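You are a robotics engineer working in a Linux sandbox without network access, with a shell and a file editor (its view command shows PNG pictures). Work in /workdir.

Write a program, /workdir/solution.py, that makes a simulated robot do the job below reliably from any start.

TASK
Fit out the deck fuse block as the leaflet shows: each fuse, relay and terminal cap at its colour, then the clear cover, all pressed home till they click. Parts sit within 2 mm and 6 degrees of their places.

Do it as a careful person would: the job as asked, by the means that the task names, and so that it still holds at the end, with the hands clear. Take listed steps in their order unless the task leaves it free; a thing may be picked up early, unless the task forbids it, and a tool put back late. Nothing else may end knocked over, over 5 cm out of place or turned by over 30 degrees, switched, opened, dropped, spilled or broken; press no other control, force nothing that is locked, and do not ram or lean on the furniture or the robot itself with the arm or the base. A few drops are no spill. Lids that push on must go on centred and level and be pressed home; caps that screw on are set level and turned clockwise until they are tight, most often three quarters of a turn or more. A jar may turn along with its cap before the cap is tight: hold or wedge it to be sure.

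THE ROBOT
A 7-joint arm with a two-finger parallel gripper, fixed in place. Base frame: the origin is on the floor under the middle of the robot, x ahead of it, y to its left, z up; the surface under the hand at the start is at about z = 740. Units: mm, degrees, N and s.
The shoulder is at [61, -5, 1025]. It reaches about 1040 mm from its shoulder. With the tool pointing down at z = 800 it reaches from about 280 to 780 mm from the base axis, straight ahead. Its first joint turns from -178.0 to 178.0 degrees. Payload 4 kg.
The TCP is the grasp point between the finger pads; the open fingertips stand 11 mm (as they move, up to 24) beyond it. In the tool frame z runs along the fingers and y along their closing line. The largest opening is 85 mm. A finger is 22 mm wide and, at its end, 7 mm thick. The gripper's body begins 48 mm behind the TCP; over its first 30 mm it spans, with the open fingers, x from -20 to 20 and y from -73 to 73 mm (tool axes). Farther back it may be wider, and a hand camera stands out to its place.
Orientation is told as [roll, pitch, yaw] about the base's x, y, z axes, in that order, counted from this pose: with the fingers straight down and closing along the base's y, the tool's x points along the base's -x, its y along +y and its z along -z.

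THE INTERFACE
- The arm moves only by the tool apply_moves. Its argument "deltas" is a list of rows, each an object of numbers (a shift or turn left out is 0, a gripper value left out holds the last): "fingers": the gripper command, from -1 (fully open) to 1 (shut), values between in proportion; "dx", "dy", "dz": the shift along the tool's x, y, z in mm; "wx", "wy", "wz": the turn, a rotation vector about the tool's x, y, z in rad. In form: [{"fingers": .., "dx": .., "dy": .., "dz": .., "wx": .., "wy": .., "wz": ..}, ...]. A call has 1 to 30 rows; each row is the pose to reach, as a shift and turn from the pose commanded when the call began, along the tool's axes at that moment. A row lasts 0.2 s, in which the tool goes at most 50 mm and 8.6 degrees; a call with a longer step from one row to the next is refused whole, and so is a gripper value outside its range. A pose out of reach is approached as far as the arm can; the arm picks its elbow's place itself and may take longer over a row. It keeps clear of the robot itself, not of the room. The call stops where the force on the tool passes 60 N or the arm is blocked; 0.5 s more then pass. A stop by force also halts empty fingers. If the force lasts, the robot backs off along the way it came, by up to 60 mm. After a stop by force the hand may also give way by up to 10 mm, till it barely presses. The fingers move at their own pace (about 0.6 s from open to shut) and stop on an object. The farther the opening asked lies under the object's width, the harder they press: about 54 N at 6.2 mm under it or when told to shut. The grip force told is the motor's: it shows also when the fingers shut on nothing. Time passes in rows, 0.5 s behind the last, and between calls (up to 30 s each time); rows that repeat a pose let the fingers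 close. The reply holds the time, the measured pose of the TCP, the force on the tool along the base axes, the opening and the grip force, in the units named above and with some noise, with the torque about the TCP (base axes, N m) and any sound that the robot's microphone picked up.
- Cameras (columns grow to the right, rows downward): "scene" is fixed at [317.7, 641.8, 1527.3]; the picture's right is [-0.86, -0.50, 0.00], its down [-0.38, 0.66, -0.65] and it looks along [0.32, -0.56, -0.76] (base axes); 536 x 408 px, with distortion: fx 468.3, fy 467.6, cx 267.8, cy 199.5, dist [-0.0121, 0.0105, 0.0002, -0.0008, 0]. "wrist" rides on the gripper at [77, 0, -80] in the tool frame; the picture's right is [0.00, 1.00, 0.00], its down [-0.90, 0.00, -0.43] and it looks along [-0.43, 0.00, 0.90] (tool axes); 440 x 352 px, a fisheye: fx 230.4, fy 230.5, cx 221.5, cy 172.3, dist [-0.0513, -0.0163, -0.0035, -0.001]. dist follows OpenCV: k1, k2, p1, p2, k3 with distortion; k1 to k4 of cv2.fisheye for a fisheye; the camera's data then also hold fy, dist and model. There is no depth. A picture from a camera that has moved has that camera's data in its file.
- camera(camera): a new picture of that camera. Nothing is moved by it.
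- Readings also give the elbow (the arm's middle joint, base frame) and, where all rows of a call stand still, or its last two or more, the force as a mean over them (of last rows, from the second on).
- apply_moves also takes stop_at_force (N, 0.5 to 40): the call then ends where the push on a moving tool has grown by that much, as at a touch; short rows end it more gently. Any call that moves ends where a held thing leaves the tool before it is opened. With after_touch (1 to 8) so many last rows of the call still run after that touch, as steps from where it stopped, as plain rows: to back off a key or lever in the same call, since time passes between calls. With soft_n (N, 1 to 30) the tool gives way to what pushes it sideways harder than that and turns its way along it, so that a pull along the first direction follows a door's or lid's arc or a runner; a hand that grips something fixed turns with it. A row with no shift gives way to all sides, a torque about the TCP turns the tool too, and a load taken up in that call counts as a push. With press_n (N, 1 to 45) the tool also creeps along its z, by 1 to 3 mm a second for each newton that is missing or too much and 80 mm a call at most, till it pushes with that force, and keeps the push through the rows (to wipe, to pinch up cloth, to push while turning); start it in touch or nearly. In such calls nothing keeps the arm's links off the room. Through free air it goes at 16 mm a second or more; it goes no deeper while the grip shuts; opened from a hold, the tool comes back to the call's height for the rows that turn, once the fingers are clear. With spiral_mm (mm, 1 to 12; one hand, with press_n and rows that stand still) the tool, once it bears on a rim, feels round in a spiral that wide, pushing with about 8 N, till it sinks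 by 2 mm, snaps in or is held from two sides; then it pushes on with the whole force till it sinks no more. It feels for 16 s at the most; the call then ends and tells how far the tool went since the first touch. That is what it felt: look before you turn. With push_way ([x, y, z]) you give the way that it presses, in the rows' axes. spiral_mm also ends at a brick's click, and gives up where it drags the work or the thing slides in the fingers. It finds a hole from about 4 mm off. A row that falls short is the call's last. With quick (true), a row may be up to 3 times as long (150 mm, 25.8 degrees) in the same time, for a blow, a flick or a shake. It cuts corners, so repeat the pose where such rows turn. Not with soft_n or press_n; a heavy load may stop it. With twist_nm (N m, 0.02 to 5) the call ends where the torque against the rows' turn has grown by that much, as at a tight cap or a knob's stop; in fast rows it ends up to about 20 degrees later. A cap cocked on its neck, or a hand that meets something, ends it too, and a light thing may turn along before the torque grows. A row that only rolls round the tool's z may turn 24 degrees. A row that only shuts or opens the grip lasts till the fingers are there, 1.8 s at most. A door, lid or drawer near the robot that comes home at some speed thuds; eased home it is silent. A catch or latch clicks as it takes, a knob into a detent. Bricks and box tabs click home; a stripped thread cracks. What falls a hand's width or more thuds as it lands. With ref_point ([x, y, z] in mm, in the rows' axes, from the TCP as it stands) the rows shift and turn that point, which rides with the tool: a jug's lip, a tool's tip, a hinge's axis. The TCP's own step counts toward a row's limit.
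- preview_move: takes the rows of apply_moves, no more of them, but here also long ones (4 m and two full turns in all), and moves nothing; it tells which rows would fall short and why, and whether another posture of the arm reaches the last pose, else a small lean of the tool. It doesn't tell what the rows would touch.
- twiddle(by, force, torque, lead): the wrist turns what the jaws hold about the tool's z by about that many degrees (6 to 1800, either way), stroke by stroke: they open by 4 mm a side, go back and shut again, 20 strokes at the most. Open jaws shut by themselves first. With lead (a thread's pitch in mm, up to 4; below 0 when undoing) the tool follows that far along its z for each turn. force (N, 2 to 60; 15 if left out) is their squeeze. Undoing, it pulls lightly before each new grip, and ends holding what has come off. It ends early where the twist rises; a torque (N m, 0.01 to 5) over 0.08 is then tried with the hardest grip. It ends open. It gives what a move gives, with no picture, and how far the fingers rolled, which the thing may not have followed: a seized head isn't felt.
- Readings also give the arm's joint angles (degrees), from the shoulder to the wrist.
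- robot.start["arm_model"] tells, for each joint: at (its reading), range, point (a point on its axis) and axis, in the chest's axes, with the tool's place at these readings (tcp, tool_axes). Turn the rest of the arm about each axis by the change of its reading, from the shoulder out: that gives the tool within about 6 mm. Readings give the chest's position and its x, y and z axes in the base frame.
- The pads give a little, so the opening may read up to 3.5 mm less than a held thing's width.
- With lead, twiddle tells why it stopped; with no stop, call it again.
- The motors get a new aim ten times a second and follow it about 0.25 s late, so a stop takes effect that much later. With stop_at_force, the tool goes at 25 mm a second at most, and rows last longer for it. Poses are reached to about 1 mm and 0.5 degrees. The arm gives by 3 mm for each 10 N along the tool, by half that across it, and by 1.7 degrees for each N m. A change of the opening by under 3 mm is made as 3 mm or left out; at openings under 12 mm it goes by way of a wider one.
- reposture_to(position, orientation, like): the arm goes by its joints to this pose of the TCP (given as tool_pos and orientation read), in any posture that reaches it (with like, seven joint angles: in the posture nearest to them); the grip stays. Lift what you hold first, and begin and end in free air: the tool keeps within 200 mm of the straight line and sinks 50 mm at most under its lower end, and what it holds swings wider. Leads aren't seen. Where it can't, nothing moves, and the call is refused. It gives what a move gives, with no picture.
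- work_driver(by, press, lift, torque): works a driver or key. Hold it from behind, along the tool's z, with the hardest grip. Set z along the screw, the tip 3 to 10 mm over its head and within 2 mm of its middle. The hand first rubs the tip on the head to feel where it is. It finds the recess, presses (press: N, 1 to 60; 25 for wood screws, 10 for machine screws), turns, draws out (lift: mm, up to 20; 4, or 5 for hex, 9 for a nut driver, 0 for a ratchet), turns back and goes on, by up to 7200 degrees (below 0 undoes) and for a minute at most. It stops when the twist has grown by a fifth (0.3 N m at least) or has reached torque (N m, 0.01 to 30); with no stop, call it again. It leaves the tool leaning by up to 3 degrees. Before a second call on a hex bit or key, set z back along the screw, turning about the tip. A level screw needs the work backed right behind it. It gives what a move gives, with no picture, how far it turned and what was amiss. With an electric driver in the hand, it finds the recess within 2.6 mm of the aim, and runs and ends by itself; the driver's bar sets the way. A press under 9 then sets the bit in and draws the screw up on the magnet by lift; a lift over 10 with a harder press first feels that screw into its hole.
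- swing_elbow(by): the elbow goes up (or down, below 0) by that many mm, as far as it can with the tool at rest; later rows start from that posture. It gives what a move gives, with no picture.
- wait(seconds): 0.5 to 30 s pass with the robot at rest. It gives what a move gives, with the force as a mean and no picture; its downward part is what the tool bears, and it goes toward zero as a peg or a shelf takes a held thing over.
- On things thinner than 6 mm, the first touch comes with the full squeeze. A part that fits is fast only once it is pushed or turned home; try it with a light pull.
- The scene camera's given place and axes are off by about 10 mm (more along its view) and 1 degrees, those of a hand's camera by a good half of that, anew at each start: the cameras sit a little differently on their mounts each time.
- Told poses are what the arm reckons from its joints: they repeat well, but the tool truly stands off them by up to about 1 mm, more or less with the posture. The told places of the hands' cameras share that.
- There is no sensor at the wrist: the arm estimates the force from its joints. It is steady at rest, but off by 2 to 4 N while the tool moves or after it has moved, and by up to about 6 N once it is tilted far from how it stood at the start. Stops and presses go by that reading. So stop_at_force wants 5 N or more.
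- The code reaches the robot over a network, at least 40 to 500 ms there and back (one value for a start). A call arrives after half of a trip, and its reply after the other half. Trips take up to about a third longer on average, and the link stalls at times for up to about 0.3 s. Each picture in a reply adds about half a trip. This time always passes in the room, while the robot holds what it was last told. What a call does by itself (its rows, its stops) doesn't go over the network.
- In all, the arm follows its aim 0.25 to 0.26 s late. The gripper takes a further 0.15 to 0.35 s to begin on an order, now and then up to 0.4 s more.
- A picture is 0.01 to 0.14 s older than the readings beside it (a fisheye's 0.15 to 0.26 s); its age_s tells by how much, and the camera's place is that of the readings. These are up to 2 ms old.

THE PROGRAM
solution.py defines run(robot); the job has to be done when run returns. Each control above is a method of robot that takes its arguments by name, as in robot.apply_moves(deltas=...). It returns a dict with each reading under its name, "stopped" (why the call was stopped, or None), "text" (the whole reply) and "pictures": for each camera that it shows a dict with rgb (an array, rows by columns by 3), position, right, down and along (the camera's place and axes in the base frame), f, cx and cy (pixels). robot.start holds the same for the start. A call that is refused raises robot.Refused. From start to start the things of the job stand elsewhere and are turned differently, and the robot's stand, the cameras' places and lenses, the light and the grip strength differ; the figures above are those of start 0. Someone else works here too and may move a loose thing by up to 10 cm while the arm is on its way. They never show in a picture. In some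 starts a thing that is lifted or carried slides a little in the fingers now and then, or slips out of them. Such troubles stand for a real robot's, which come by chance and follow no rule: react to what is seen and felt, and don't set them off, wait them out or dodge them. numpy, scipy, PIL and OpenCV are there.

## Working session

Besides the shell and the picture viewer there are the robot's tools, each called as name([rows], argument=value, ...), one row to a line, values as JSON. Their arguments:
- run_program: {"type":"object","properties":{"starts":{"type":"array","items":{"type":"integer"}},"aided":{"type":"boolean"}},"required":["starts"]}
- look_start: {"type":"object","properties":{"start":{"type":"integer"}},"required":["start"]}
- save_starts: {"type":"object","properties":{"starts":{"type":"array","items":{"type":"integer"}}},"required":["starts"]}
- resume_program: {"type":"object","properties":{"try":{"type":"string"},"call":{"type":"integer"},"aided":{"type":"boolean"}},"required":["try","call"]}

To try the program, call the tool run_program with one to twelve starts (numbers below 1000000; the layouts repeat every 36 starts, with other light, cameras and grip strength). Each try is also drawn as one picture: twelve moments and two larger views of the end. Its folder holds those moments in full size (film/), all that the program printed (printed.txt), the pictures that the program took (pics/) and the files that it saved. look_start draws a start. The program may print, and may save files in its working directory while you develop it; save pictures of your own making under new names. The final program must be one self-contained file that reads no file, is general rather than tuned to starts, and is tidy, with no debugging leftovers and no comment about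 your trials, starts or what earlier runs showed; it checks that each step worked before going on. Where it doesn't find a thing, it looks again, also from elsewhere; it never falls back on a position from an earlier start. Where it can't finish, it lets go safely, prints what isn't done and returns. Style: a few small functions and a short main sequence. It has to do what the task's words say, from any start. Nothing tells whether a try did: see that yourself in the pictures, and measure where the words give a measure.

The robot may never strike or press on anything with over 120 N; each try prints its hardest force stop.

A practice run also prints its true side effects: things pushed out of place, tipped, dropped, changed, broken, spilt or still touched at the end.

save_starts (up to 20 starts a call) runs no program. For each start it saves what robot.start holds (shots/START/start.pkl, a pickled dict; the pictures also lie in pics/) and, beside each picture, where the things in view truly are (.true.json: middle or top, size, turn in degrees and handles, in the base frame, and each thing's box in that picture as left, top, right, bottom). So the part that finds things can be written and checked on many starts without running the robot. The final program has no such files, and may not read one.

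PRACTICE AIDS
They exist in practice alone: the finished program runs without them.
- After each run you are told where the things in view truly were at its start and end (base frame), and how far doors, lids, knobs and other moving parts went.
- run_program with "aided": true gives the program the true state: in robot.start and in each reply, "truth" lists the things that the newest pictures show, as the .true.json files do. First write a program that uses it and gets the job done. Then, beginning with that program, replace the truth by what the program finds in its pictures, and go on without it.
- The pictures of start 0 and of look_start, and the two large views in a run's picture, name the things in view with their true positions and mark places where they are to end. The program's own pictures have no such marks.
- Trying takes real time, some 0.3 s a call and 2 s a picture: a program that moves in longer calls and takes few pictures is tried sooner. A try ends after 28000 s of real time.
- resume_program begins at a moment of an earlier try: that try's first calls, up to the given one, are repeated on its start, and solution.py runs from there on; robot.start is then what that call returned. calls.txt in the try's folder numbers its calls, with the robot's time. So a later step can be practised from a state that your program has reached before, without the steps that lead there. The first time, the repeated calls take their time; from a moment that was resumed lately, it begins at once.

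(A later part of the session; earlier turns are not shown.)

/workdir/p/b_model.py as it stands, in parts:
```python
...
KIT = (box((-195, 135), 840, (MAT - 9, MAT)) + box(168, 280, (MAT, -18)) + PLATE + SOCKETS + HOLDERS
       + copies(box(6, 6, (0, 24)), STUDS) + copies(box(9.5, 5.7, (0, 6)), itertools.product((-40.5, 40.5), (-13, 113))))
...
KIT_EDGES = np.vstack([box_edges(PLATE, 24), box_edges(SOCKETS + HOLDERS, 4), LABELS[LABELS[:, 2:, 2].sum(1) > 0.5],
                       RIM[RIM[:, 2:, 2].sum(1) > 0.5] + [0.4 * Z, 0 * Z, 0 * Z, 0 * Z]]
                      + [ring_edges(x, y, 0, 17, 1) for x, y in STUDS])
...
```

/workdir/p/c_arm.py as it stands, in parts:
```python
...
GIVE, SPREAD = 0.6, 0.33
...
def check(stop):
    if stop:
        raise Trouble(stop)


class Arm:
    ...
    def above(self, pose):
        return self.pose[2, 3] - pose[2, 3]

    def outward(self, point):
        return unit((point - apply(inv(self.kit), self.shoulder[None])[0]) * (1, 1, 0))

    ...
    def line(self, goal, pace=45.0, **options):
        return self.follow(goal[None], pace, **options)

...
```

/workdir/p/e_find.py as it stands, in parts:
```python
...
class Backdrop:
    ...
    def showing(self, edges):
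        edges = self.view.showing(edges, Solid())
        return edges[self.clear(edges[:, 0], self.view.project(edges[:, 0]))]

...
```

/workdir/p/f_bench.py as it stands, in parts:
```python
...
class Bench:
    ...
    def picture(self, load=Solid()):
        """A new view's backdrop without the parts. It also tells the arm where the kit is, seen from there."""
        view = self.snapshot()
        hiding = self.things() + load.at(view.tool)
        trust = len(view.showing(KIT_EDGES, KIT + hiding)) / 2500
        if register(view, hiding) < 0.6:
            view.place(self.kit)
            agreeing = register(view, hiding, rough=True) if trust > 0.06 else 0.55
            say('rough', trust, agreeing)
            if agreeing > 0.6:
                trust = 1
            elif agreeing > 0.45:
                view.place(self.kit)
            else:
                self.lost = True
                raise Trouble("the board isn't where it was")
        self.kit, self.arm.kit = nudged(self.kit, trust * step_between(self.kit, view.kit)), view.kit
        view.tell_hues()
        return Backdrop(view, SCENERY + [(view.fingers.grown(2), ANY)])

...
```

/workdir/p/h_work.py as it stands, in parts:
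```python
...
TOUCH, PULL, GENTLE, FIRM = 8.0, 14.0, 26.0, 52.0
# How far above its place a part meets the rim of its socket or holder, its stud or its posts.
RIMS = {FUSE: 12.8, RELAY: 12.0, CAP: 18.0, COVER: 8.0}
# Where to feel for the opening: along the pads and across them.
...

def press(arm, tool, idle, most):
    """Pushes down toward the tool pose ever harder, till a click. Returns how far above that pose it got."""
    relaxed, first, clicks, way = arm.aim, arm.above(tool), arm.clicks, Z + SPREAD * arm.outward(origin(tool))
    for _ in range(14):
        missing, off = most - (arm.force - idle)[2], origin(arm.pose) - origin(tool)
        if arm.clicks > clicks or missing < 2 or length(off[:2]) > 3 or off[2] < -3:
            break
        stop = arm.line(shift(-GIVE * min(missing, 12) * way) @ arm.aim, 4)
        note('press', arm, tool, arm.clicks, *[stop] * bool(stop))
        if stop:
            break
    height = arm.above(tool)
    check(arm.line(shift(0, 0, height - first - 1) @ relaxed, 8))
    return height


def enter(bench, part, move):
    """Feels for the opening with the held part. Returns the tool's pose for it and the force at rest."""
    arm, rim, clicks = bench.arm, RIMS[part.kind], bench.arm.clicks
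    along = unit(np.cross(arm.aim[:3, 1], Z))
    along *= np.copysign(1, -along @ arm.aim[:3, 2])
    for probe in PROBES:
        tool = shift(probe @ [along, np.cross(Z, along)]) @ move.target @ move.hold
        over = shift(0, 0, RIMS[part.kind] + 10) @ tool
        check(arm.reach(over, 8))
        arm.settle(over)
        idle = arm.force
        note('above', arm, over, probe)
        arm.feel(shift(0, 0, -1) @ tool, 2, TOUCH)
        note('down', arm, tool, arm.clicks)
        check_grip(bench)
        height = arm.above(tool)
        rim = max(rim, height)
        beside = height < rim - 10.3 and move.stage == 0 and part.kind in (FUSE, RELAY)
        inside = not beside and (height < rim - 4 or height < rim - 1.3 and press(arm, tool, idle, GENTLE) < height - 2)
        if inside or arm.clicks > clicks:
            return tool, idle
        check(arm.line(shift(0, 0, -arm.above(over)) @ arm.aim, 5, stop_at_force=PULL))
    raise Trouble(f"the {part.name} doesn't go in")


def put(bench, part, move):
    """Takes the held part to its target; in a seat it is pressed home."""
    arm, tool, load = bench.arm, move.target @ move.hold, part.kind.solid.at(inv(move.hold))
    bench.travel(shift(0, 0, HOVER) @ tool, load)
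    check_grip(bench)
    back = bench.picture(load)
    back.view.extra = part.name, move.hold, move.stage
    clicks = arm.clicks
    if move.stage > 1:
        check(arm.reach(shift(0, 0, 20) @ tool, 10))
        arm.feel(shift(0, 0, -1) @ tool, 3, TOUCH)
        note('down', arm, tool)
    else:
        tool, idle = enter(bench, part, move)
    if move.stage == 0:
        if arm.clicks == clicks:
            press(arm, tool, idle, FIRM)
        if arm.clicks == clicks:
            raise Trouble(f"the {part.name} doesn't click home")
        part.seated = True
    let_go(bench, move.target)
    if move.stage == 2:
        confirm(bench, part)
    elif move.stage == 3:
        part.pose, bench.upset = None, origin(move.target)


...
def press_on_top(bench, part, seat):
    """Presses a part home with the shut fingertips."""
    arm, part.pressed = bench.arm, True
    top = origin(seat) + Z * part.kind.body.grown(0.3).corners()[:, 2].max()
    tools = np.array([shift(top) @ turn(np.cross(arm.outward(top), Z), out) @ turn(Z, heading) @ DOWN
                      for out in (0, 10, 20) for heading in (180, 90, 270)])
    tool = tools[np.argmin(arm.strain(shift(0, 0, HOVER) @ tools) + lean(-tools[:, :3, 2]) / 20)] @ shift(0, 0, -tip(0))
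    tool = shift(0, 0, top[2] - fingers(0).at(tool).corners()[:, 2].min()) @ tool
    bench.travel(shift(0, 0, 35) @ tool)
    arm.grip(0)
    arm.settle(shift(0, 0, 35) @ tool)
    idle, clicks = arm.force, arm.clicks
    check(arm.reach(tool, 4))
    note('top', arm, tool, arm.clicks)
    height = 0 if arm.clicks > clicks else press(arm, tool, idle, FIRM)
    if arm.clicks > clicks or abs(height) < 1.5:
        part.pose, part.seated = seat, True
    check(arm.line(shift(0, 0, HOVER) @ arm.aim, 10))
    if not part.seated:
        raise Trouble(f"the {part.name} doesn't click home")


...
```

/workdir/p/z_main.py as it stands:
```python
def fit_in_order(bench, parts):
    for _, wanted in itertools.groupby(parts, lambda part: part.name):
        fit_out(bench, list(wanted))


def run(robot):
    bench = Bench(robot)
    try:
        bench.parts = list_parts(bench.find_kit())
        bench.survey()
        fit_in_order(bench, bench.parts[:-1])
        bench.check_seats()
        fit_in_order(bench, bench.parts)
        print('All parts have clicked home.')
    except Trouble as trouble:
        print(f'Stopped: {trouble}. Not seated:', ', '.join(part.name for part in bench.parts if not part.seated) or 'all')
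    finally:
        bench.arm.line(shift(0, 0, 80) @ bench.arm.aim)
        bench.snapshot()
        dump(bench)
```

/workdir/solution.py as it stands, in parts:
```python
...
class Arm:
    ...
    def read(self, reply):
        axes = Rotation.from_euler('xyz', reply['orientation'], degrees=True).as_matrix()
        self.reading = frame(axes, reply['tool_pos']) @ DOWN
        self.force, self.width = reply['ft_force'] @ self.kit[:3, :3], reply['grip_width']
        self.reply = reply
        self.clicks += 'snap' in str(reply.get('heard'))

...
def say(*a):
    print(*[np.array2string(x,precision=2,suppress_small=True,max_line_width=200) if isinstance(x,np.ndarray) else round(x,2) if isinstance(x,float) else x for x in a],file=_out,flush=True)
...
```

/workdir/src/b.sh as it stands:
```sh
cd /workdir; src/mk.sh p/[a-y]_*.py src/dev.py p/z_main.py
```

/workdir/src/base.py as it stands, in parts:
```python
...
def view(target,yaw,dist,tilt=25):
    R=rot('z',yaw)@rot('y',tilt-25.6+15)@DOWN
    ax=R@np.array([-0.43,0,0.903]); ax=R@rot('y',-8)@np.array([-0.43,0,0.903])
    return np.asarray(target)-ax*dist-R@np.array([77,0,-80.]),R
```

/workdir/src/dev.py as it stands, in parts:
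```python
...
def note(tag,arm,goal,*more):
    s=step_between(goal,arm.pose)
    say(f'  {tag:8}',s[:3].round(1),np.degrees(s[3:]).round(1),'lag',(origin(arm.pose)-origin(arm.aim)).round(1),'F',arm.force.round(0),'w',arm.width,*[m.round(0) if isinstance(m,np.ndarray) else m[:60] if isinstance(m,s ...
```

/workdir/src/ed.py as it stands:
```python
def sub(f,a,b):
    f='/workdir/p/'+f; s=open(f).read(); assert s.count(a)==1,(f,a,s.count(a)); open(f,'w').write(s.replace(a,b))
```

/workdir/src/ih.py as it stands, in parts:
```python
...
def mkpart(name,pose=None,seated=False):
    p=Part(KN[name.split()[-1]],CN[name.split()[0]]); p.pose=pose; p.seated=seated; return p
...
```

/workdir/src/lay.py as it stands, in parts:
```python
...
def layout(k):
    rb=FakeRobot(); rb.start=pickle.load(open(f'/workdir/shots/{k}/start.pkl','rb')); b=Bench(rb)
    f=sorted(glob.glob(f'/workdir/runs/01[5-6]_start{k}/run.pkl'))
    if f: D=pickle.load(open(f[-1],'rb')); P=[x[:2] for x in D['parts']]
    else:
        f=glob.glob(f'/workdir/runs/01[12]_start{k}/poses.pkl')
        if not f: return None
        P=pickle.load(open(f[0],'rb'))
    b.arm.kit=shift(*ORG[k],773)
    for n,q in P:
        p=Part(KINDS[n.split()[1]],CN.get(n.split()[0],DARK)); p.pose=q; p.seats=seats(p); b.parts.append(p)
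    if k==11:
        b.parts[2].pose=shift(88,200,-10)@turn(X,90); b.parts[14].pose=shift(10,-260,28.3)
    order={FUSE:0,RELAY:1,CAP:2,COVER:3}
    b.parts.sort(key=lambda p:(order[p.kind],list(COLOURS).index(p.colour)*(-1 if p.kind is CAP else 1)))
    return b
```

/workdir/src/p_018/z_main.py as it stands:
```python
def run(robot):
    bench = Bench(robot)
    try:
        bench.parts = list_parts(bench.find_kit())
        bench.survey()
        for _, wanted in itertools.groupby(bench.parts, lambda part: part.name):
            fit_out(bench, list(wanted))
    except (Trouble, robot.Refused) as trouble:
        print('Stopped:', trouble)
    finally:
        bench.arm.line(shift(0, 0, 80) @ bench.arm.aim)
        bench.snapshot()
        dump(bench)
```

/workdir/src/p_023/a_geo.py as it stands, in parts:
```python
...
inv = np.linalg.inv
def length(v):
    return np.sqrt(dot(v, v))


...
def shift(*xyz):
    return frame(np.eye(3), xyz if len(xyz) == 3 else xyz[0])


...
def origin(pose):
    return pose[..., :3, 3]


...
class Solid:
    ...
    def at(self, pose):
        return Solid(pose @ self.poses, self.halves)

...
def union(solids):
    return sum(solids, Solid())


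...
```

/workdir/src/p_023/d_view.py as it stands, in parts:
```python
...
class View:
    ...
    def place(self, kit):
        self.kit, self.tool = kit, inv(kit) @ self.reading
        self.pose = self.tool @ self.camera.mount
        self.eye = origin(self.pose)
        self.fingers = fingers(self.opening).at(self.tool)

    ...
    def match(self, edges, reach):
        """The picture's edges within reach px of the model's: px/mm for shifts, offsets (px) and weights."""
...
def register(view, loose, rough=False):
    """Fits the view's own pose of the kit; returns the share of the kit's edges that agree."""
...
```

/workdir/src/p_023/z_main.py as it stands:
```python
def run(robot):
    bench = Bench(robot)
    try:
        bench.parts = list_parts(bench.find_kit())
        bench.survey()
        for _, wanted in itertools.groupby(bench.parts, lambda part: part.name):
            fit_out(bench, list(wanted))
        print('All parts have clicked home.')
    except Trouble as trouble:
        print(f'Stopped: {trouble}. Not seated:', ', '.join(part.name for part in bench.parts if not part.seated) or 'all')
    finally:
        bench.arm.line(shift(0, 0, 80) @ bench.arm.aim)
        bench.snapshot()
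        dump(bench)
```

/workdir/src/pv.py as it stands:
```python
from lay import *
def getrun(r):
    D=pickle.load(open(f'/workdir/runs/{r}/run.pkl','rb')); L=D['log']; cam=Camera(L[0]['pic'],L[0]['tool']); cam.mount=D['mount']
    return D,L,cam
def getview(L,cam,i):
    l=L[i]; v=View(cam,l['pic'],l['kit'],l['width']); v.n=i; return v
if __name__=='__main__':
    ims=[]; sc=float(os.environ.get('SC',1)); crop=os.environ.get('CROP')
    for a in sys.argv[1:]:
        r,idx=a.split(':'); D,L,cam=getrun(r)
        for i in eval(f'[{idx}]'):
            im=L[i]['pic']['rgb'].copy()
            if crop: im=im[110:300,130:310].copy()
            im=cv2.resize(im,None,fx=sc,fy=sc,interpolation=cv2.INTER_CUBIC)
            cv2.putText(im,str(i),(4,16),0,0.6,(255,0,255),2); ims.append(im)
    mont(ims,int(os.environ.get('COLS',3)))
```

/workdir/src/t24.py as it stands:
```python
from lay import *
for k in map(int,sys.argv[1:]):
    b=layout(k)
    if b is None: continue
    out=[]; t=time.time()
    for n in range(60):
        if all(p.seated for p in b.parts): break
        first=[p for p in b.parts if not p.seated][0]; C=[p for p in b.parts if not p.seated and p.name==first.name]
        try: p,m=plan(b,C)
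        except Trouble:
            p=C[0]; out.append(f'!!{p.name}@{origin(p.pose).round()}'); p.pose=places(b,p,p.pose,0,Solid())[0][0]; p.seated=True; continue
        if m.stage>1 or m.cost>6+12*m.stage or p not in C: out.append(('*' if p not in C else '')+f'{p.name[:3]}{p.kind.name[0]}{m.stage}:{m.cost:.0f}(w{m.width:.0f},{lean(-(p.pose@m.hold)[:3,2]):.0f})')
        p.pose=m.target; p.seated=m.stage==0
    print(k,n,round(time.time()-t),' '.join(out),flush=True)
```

```bash
cd /workdir/src; sed -i "s/01\[5-6\]_start/015_start/" lay.py; export OMP_NUM_THREADS=1; (timeout 500 python t24.py 9 12 16 20 23 29 33 34 35 14 > /tmp/a.txt 2>&1 & timeout 500 python t24.py 1 2 3 4 5 7 8 10 13 15 17 18 > /tmp/b.txt 2>&1; wait); cat /tmp/a.txt /tmp/b.txt | cut -c1-250
```

```text
9 26 11 bluf2:25(w29,0) yelf2:24(w29,8) gref2:23(w29,0) gref2:26(w29,33) blar2:21(w28,7)
12 25 11 yelf2:22(w29,0) yelf2:22(w29,0) redf2:23(w29,0) blar2:21(w28,0)
16 28 20 bluf3:29(w34,0) yelf2:26(w29,0) gref3:27(w34,0) redf2:24(w29,0) grer1:21(w28,52)
20 24 12 bluf2:23(w29,0) yelf3:26(w34,0) redf2:28(w29,28)
23 29 17 bluf0:6(w29,14) yelf3:27(w34,0) yelf3:32(w43,0) gref3:26(w34,0) gref3:29(w34,0) grer3:26(w36,20) blar3:31(w43,20)
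29 30 12 yelf1:20(w29,45) yelf2:22(w29,0) gref2:22(w29,0) gref2:24(w29,0) grer2:26(w28,0) blar2:21(w28,7) blar2:22(w28,15)
33 31 19 yelf2:22(w29,0) yelf2:23(w29,0) oraf3:34(w38,0) gref2:23(w29,0) gref3:28(w34,0) redf0:6(w29,25) grer2:21(w28,7) blar2:21(w28,0)
34 30 21 yelf3:26(w34,0) gref2:22(w29,0) gref2:24(w29,0) redf3:26(w34,0) blar2:22(w28,15) blar2:22(w28,0)
35 24 10 bluf3:26(w34,0) oraf2:23(w29,8) blar2:25(w28,0)
14 29 16 bluf3:26(w34,0) yelf2:22(w29,0) yelf3:26(w34,0) oraf3:32(w42,0) gref2:24(w29,0) redf0:6(w29,21) blar1:19(w28,38) blar2:22(w28,15)
1 22 8 yelf3:33(w42,0) blar2:25(w28,0)
2 23 8 bluf1:22(w29,37) yelf3:26(w34,0) blar2:22(w28,22) blar2:25(w28,0)
3 24 10 bluf3:26(w34,0) yelf2:22(w29,0) gref2:27(w29,8) blar3:26(w36,20)
4 26 18 bluf2:22(w29,0) yelf2:25(w29,0) yelf3:28(w34,0) blar2:22(w28,15)
5 22 6 bluf2:24(w29,0) redf2:24(w29,0) grer2:21(w28,0)
7 24 7 redf3:26(w34,0) blar2:21(w28,7) blar2:25(w28,0)
8 25 15 yelf2:22(w29,0) yelf3:30(w42,0) gref3:26(w34,0) blar3:27(w36,10)
10 25 12 bluf3:26(w34,0) yelf3:26(w34,0) redf3:26(w34,0) blar2:27(w28,7)
13 30 21 bluf2:22(w29,0) bluf3:32(w34,0) yelf3:26(w34,0) redf2:22(w29,0) redf3:26(w34,0) blar2:21(w28,7) blar2:21(w28,0)
15 29 22 bluf3:35(w43,0) oraf3:26(w34,0) gref2:22(w29,0) redf3:33(w40,0) blar2:21(w28,8)
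17 31 19 yelf2:23(w29,0) yelf3:26(w34,0) oraf3:30(w42,0) gref2:22(w29,0) gref2:24(w29,8) blar2:21(w28,7) blar2:26(w28,15)
18 27 15 bluf3:26(w34,0) yelf2:22(w29,0) yelf2:22(w29,0) oraf3:31(w43,0) blar2:21(w28,7)
```

```bash
cd /workdir; bash src/b.sh; python -c "import ast;ast.parse(open('solution.py').read())"
```

```text
(no output)
```

run_program(starts=[50,45], aided=true)

```text
start 50: the program ran to its end; ended at 1175 s after 626 calls; force stops 0; side effects: none; picture: runs/024_start50/film.png
truly, at the start (base frame, mm): blue maxi fuse middle [577.0, 74.0, 753.0], turned -61.0 degrees; blue maxi fuse middle [671.0, 104.0, 767.0], turned 51.0 degrees; yellow maxi fuse middle [606.0, 303.0, 753.0], turned 119.0 degrees; yellow maxi fuse middle [682.0, 278.0, 753.0], turned 2.0 degrees; orange maxi fuse middle [577.0, 176.0, 753.0], turned 140.0 degrees; orange maxi fuse middle [680.0, 160.0, 768.0], turned -90.0 degrees; green maxi fuse middle [588.0, 255.0, 753.0], turned 10.0 degrees; green maxi fuse middle [680.0, 194.0, 767.0], turned -90.0 degrees; red maxi fuse middle [610.0, 122.0, 767.0], turned -90.0 degrees; red maxi fuse middle [685.0, 141.0, 762.0], turned 90.0 degrees; black plug-in relay middle [741.0, 242.0, 763.0], turned -57.0 degrees; grey plug-in relay middle [770.0, 153.0, 769.0], turned -90.0 degrees; black plug-in relay middle [802.0, 71.0, 763.0], turned 30.0 degrees; red terminal cap middle [609.0, -282.0, 761.0], turned 99.0 degrees; black terminal cap middle [593.0, -434.0, 761.0], turned 103.0 degrees; clear fuse cover middle [789.0, -340.0, 780.0], turned -105.0 degrees
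truly, at the end (base frame, mm): blue maxi fuse middle [751.0, -5.0, 791.0], turned -90.0 degrees; blue maxi fuse middle [698.0, -80.0, 791.0], turned 90.0 degrees; yellow maxi fuse middle [751.0, -30.0, 791.0], turned -90.0 degrees; yellow maxi fuse middle [699.0, -55.0, 792.0], turned 90.0 degrees; orange maxi fuse middle [751.0, -55.0, 791.0], turned 90.0 degrees; orange maxi fuse middle [699.0, -105.0, 791.0], turned 90.0 degrees; green maxi fuse middle [751.0, -80.0, 791.0], turned 90.0 degrees; green maxi fuse middle [699.0, -5.0, 791.0], turned -90.0 degrees; red maxi fuse middle [699.0, -30.0, 791.0], turned 90.0 degrees; red maxi fuse middle [751.0, -105.0, 791.0], turned -90.0 degrees; black plug-in relay middle [679.0, -160.0, 794.0], turned -90.0 degrees; grey plug-in relay middle [725.0, -160.0, 794.0], turned -90.0 degrees; black plug-in relay middle [771.0, -160.0, 794.0], turned -90.0 degrees; red terminal cap middle [757.0, -211.0, 792.0], turned 87.0 degrees; black terminal cap middle [693.0, -211.0, 792.0], turned 51.0 degrees; clear fuse cover middle [725.0, -55.0, 804.0], turned -90.0 degrees
All parts have clicked home.

start 45: the program ran to its end; ended at 1192 s after 554 calls; force stops 0; side effects: none; picture: runs/024_start45/film.png
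truly, at the start (base frame, mm): blue maxi fuse middle [467.0, 82.0, 753.0], turned -108.0 degrees; blue maxi fuse middle [580.0, 86.0, 767.0], turned -90.0 degrees; yellow maxi fuse middle [537.0, 261.0, 753.0], turned -144.0 degrees; yellow maxi fuse middle [580.0, 230.0, 767.0], turned -90.0 degrees; orange maxi fuse middle [510.0, 158.0, 767.0], turned -90.0 degrees; orange maxi fuse middle [580.0, 158.0, 767.0], turned -90.0 degrees; green maxi fuse middle [545.0, 185.0, 761.0], turned 124.0 degrees; green maxi fuse middle [588.0, 272.0, 753.0], turned 19.0 degrees; red maxi fuse middle [510.0, 122.0, 767.0], turned -90.0 degrees; red maxi fuse middle [580.0, 122.0, 767.0], turned -90.0 degrees; black plug-in relay middle [640.0, 299.0, 763.0], turned 4.0 degrees; grey plug-in relay middle [670.0, 153.0, 769.0], turned -90.0 degrees; black plug-in relay middle [648.0, 82.0, 770.0], turned 136.0 degrees; red terminal cap middle [541.0, -287.0, 761.0], turned -57.0 degrees; black terminal cap middle [553.0, -391.0, 761.0], turned -85.0 degrees; clear fuse cover middle [685.0, -395.0, 780.0], turned -72.0 degrees
truly, at the end (base frame, mm): blue maxi fuse middle [598.0, -80.0, 791.0], turned -90.0 degrees; blue maxi fuse middle [650.0, -5.0, 792.0], turned -90.0 degrees; yellow maxi fuse middle [598.0, -55.0, 791.0], turned 90.0 degrees; yellow maxi fuse middle [650.0, -30.0, 791.0], turned -90.0 degrees; orange maxi fuse middle [650.0, -55.0, 791.0], turned 90.0 degrees; orange maxi fuse middle [598.0, -105.0, 791.0], turned 90.0 degrees; green maxi fuse middle [650.0, -80.0, 791.0], turned 90.0 degrees; green maxi fuse middle [598.0, -5.0, 791.0], turned -90.0 degrees; red maxi fuse middle [650.0, -105.0, 791.0], turned -90.0 degrees; red maxi fuse middle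 [598.0, -30.0, 791.0], turned 90.0 degrees; black plug-in relay middle [578.0, -160.0, 794.0], turned -90.0 degrees; grey plug-in relay middle [624.0, -160.0, 794.0], turned -90.0 degrees; black plug-in relay middle [670.0, -160.0, 794.0], turned 90.0 degrees; red terminal cap middle [656.0, -211.0, 792.0], turned 36.0 degrees; black terminal cap middle [592.0, -211.0, 792.0], turned 164.0 degrees; clear fuse cover middle [624.0, -55.0, 804.0], turned -90.0 degrees
All parts have clicked home.
```

```bash
cd /workdir
python src/st.py '024_*'; grep -h "^seat" runs/024_*/dev.txt | awk '{print $NF}' | tr '\n' ' '; grep -h "^rough" runs/024_*/dev.txt; grep -h "above" runs/024_*/dev.txt | grep -v "\[0. 0.\]$" | wc -l
```

```text
024_start50 164 fuse 2 stopped in row 5: the held thing left the tool; the commanded pose is now the meas
('cap', 0) 4 heights [ 0.7  5.2 15.7 16.3 16.5] top [0.7, 15.7, 15.7, 16.5]
('cover', 0) 2 heights [1.3 1.4 1.6 1.9 2. ] top [1.3, 2.0]
('fuse', 0) 34 heights [ 1.4  7.  10.4 15.1 16.4] top [13.4, 13.4, 14.3, 14.3, 15.5, 15.8, 16.3, 16.4]
('fuse', 1) 10 heights [-0.1 -0.   0.7 13.1 14.3] top [0.2, 0.3, 0.5, 0.9, 0.9, 2.8, 13.0, 14.3]
('relay', 0) 9 heights [ 8.8  9.8 10.5 14.2 15.3] top [10.1, 10.2, 10.2, 10.5, 11.9, 12.2, 13.9, 15.3]
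('relay', 1) 3 heights [0.6 0.7 1.2 2.  2.2] top [0.6, 1.2, 2.2]
click fuse 20 [11.  12.  15.5 20.1 26. ]
click relay 6 [18. 18. 24. 30. 32.]
click cap 4 [21.  21.9 24.5 26.4 27. ]
click cover 2 [14.  14.9 18.5 22.1 23. ]
[]
0.19 0.17 0.03 0.01 0.07 0.02 0.23 0.06 0.01 0.27 0.0 0.07 0.11 0.03 0.02 0.11 0.07 0.01 0.02 0.02 0.1 0.0 0.1 0.23 0.0 0.0 0.09 0.06 0.01 0.0 rough 0.01 0.55
14
```

View /workdir/runs/024_start50/film.png

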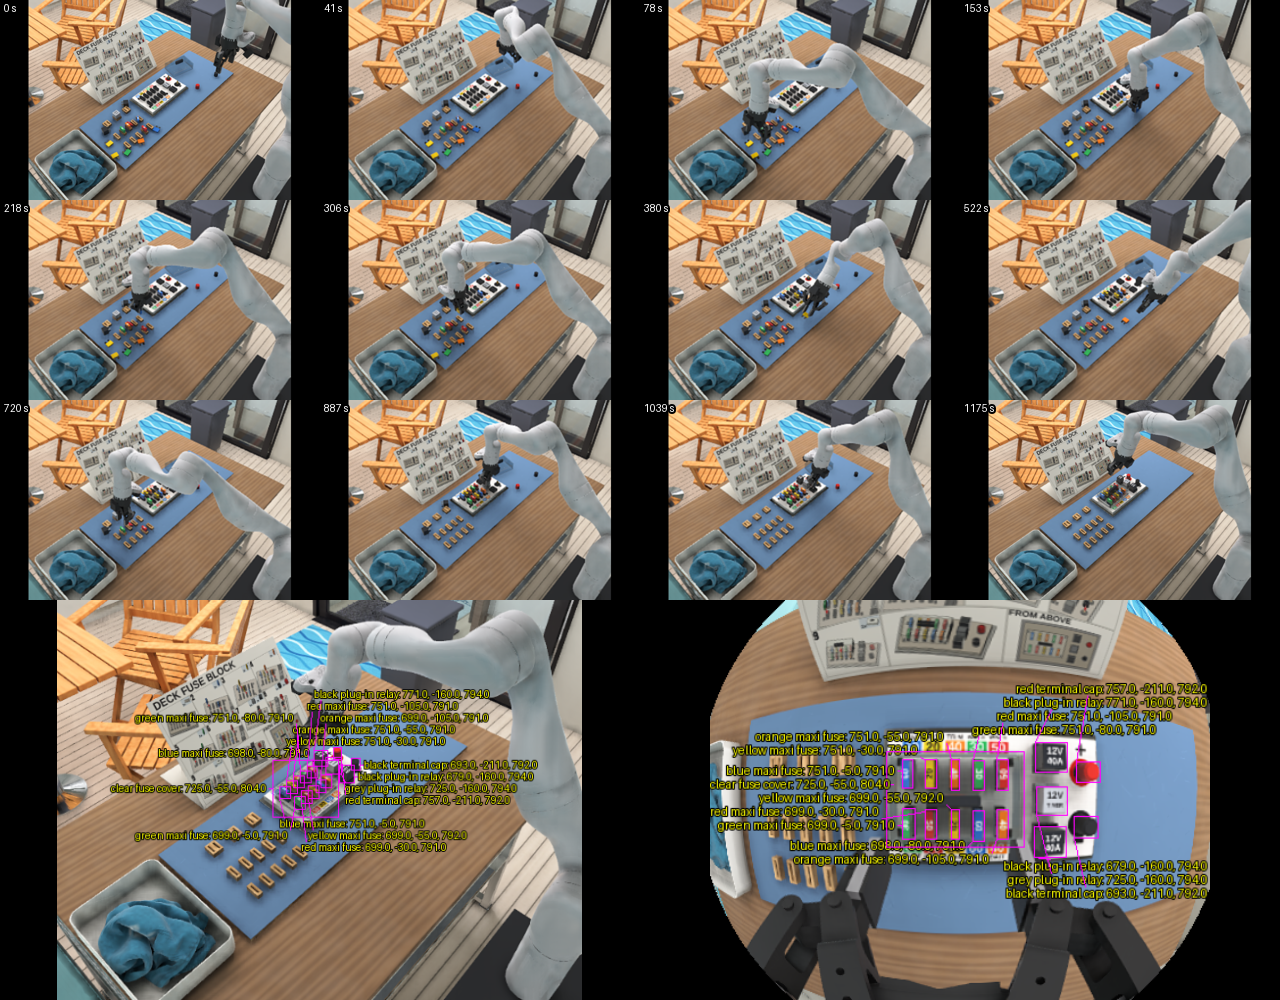

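```bash
cd /workdir; cat > src/pr.py <<'E'
import re,sys,glob
# compact view of insertions
for f in sorted(sum((glob.glob(f'/workdir/runs/{a}/dev.txt') for a in sys.argv[2:]),[])):
    print('#',f.split('/')[-2]); blocks=open(f).read().split('\n==')[1:]
    for b in blocks:
        L=b.split('\n'); out=[]; n=0
        for l in L[1:]:
            m=re.match(r'  (\w+) +\[(.*?)\] \[(.*?)\] lag \[(.*?)\] F \[(.*?)\] w (\S+) ?(.*)',l)
            if m:
                p=[float(x) for x in m[2].split()]; F=[float(x) for x in m[5].split()]
                if m[1]=='above': out.append('|'+m[7].replace(' ','')); n+=1
                elif m[1] in('down','press','top'): out.append(f"{m[1][0]}{p[2]:.1f}/{F[2]:.0f}")
                elif m[1]=='loosen': out.append(f'L{F[2]:.0f}')
            elif l.startswith(('TROUBLE','way out','missing')): out.append('<'+l[:60].replace('stopped in row','row')+'>'); n+=2*l.startswith('TROUBLE')
        h=L[0].split()
        if n>=int(sys.argv[1]) or 'cap' in h[:2] and sys.argv[1]=='2x' or 'on' in h[:1]:
            print(' ',re.sub(r' cost \d+','',re.sub(r' +',' ',L[0]))[:100],' '.join(out))
E
python src/pr.py 2 '024_*'; python src/pr.py 1 '024_*' | grep -E "cap|cover|relay"
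```

```text
# 024_start45
   yellow fuse [-45. 335. 0.] st 0 w 29.2 4.5 sl 1 0 [26. 75. 24.] t 253 pic 36 |[0.0.] d12.9/-1 |[3.0.] d16.4/-1 |[-3.0.] d16.3/-1 |[0.0.] d12.5/-1 p10.0/4 p8.7/12 p4.3/14
   green fuse [-143. 39. -19.] st 1 w 29.2 4.5 sl 45 45 [-45. 335. 0.] t 622 pic 59 |[0.0.] d14.3/1 |[3.0.] d13.0/-0 p5.6/0 p2.2/4 p2.0/17 p1.6/25
   red fuse [-115. 227. 0.] st 0 w 29.2 4.5 sl 0 0 [26. 0. 24.] t 754 pic 65 |[0.0.] d12.2/0 |[3.0.] d15.5/0 |[-3.0.] d15.8/0 |[0.0.] d12.0/-0 p9.7/5 p8.3/13 p3.7/16
   black relay [ 23. 187. 2.] st 0 w 28 4.5 sl 1 0 [ 46. -55. 26.] t 846 pic 69 L-16 L-15 L-16 L-16 L-14 L-0 |[0.0.] d11.9/-0 |[3.0.] d10.2/-1 p10.3/7 p7.7/11 p7.0/19 p6.7/22 p6.4/24 p6.4/8 p6.4/16 p3.1/20
   black relay [ 45. 320. 2.] st 0 w 28 4.5 sl 0 0 [-46. -55. 26.] t 1000 pic 76 |[0.0.] d13.9/-2 |[3.0.] d15.3/0 |[-3.0.] d12.2/-0 p12.2/9 p8.8/14 p8.0/20 p4.2/18
# 024_start50
   orange fuse [-45. 267. 1.] st 0 w 29.2 4.5 sl 2 0 [-26. 0. 24.] t 430 pic 57 |[0.0.] d13.0/2 |[3.0.] d1.4/5 |[-3.0.] d9.6/2 p9.4/11 p6.8/13 p6.7/22 p6.6/26 p6.6/28 p6.6/11 p6.5/20 p6.4/29 p-0.5/26
   green fuse [-143. 359. -19.] st 2 w 29.2 4.5 sl 0 0 [-145. 40. -19.] t 620 pic 71 <TROUBLE row 5: the held thing left the tool; the > <missing [] 653>
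   green fuse [-45. 299. 0.] st 0 w 29.2 4.5 sl 8 8 [26. 25. 24.] t 714 pic 81 |[0.0.] d11.5/1 |[3.0.] d14.3/2 |[-3.0.] d14.3/2 |[0.0.] d10.8/1 p9.9/6 p7.8/12 p6.0/18 p2.2/18
   red fuse [-41. 252. -8.] st 0 w 29.2 4.5 sl 18 30 [26. 0. 24.] t 803 pic 85 |[0.0.] d12.2/-0 |[3.0.] d13.4/-1 |[-3.0.] d13.4/-1 |[0.0.] d10.3/-0 p7.4/3 p5.3/9 p1.0/11
   grey relay [ 45. 258. 2.] st 0 w 28 4.5 sl 1 0 [ 0. -55. 26.] t 810 pic 67 |[0.0.] d8.8/-0 p7.2/7 p5.5/14 p1.3/18
   black relay [ 23. 187. 2.] st 0 w 28 4.5 sl 1 0 [ 46. -55. 26.] t 846 pic 69 L-16 L-15 L-16 L-16 L-14 L-0 |[0.0.] d11.9/-0 |[3.0.] d10.2/-1 p10.3/7 p7.7/11 p7.0/19 p6.7/22 p6.4/24 p6.4/8 p6.4/16 p3.1/20
   black relay [-145. 40. -10.] st 1 w 28 4.5 sl 45 45 [ 45. 320. 2.] t 965 pic 74 |[0.0.] d2.2/4
   black relay [ 45. 320. 2.] st 0 w 28 4.5 sl 0 0 [-46. -55. 26.] t 1000 pic 76 |[0.0.] d13.9/-2 |[3.0.] d15.3/0 |[-3.0.] d12.2/-0 p12.2/9 p8.8/14 p8.0/20 p4.2/18
   black cap [ -72. -286. -11.] st 0 w 22 4.5 sl 0 0 [ -32. -106. 18.] t 1052 pic 78 |[0.0.] d16.5/0 p9.3/-1 p4.7/1 p1.9/7 p1.6/18 p1.5/22 p0.1/24
   red cap [ -84. -182. -12.] st 0 w 22 4.5 sl 0 0 [ 32. -106. 18.] t 1094 pic 80 |[0.0.] d15.7/-1 p8.9/-2 p3.8/-0 p1.5/6 p1.3/15 p0.1/21
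   clear cover [ 60. -290. 28.] st 0 w 12 4.5 sl 15 15 [ 0. 50. 52.] t 1152 pic 85 |[0.0.] d1.3/3 p1.2/13 p-0.0/23
   grey relay [ 45. 258. 2.] st 0 w 28 4.5 sl 7 8 [ 0. -55. 26.] t 856 pic 87 |[0.0.] d10.2/3 p9.3/9 p6.5/12 p6.1/18 p5.6/23 p5.4/25 p5.3/11 p5.5/18 p5.3/26 p1.1/28
   black relay [ 74. 172. -10.] st 1 w 28 4.5 sl 38 52 [ 45. 320. 2.] t 895 pic 89 |[0.0.] d0.6/5
   black relay [ 45. 320. 2.] st 0 w 28 4.5 sl 15 15 [ 46. -55. 26.] t 923 pic 91 |[0.0.] d10.5/2 p8.5/5 p6.2/10 p5.5/16 p4.8/22 p4.7/23 p4.5/25 p4.5/10 p4.5/16 p4.3/23 p0.6/28
   black relay [-144. 40. -10.] st 1 w 28 4.5 sl 45 45 [ 45. 320. 2.] t 989 pic 96 |[0.0.] d1.2/5
   black relay [ 45. 320. 2.] st 0 w 28 4.5 sl 15 15 [-46. -55. 26.] t 1020 pic 98 |[0.0.] d10.1/0 p9.2/8 p8.1/17 p5.6/19 p5.5/24 p5.3/25 p5.2/13 p5.2/21 p4.9/30 p0.3/32
   black cap [-133. -329. -12.] st 0 w 22 4.5 sl 0 0 [ -32. -106. 18.] t 1062 pic 100 |[0.0.] d15.7/3 p9.1/2 p3.9/3 p1.1/9 p0.9/17 p0.8/22 p0.7/25 p0.9/12 p0.8/21 p0.0/27
   red cap [-116. -177. -12.] st 0 w 22 4.5 sl 15 15 [ 32. -106. 18.] t 1102 pic 102 |[0.0.] d0.7/4 p0.6/12 p0.4/19 p-0.2/25
   clear cover [ 64. -235. 28.] st 0 w 48 4.5 sl 23 23 [ 0. 50. 52.] t 1142 pic 107 |[0.0.] d2.0/1 p1.8/8 p0.8/14
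```

```bash
cd /workdir/src; export OMP_NUM_THREADS=1; python - <<'E'
from ed import sub
s=open('/workdir/p/h_work.py').read()
a=s.index('def press(arm'); b=s.index('def enter(')
s=s[:a]+'''def press(arm, tool, idle, most):
    """Pushes down toward the tool pose ever harder, till a click. Returns how far the tool sank."""
    start, relaxed, clicks, depth, sunk = arm.pose, arm.aim, arm.clicks, 0, 0
    for _ in range(14):
        missing, off = most - (arm.force - idle)[2], origin(arm.pose) - origin(tool)
        if arm.clicks > clicks or missing < 2 or length(off[:2]) > 3 or off[2] < -3:
            break
        depth += GIVE * min(missing, 12)
        stop = arm.line(shift(-depth * Z - SPREAD * (depth - sunk) * arm.outward(origin(tool))) @ relaxed, 4)
        sunk = -arm.above(start)
        note('press', arm, tool, arm.clicks, *[stop] * bool(stop))
        if stop:
            break
    check(arm.line(shift(0, 0, -sunk - 1) @ relaxed, 8))
    return sunk


'''+s[b:]
open('/workdir/p/h_work.py','w').write(s)
sub('h_work.py',"press(arm, tool, idle, GENTLE) < height - 2)","press(arm, tool, idle, GENTLE) > 2)")
sub('h_work.py',"""    height = 0 if arm.clicks > clicks else press(arm, tool, idle, FIRM)
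    if arm.clicks > clicks or abs(height) < 1.5:
""","""    if arm.clicks == clicks:
        press(arm, tool, idle, FIRM)
    if arm.clicks > clicks or abs(arm.above(tool)) < 1.5:
""")
sub('h_work.py',"CAP: 18.0","CAP: 20.0")
E
cat > t44.py <<'E'
from ih import *
D,L,cam=getrun('018_start1')
for i in range(39,50):
    v=getview(L,cam,i); k0=v.kit
    parts=[mkpart(*q) for q in L[i]['parts']]; hid=union(p.kind.solid.at(p.pose) for p in parts if p.pose is not None)
    v.place(D['kit']); a=register(v,hid); k1=v.kit
    v.place(D['kit']); b=register(v,hid,True)
    f=lambda k:(inv(D['kit'])@k@np.array([-80,290,0,1]))[:3]-(-80,290,0)
    print(i,len(v.showing(KIT_EDGES,KIT+hid)),f(k0),round(a,2),f(k1),round(b,2),f(v.kit))
E
python t44.py
```

```text
39 421 [6.05 1.77 0.45] 0.54 [ 1.07  0.06 -0.34] 0.89 [6.57 1.31 0.9 ]
40 276 [5.81 2.01 0.43] 0.6 [0.75 0.62 0.4 ] 0.96 [5.41 1.39 1.01]
41 366 [5.11 1.37 1.1 ] 0.92 [-0.24 -0.14  1.44] 0.92 [-0.3  -0.04  1.65]
42 469 [5.32 0.58 0.5 ] 0.91 [-1.3  -0.69  0.69] 0.92 [-1.56 -0.71  0.87]
43 316 [5.43 0.44 0.37] 0.93 [-1.39 -0.43  0.93] 0.95 [-1.56 -0.46  0.96]
44 240 [-1.    0.27  0.84] 0.95 [-1.59  0.47  1.37] 0.95 [-1.64  0.44  1.52]
45 306 [-1.   -0.29  0.58] 0.95 [-1.02 -1.09  1.07] 0.95 [-1.04 -1.09  1.11]
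46 284 [-1.08  0.02  0.39] 0.94 [-1.27 -0.83  0.66] 0.94 [-1.29 -0.84  0.74]
47 424 [-1.08  0.2   0.73] 0.88 [-0.31 -0.11  1.27] 0.89 [-0.42 -0.    1.53]
48 512 [-0.8   0.22  0.64] 0.92 [-1.25 -0.44  0.84] 0.93 [-1.39 -0.47  1.03]
49 259 [-1.03 -0.2   0.49] 0.96 [-1.22 -0.85  1.02] 0.96 [-1.31 -0.85  1.07]
```

```bash
cd /workdir/src; export OMP_NUM_THREADS=1; python - <<'E'
from ed import sub
sub('f_bench.py',"""        if register(view, hiding) < 0.6:
            view.place(self.kit)
            agreeing = register(view, hiding, rough=True) if trust > 0.06 else 0.55
            say('rough', trust, agreeing)
            if agreeing > 0.6:
                trust = 1
            elif agreeing > 0.45:
                view.place(self.kit)
            else:
""","""        agreeing, near = register(view, hiding), view.kit
        if agreeing < 0.7:
            view.place(self.kit)
            if_moved = register(view, hiding, rough=True) if trust > 0.06 else 0.5
            say('rough', trust, agreeing, if_moved)
            if if_moved > max(agreeing + 0.1, 0.6):
                trust = 1
            elif max(agreeing, if_moved) > 0.45:
                view.place(near if agreeing > 0.6 else self.kit)
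            else:
""")
E
cd ..; bash src/b.sh; python -c "import ast;ast.parse(open('solution.py').read())"
```

```text
(no output)
```

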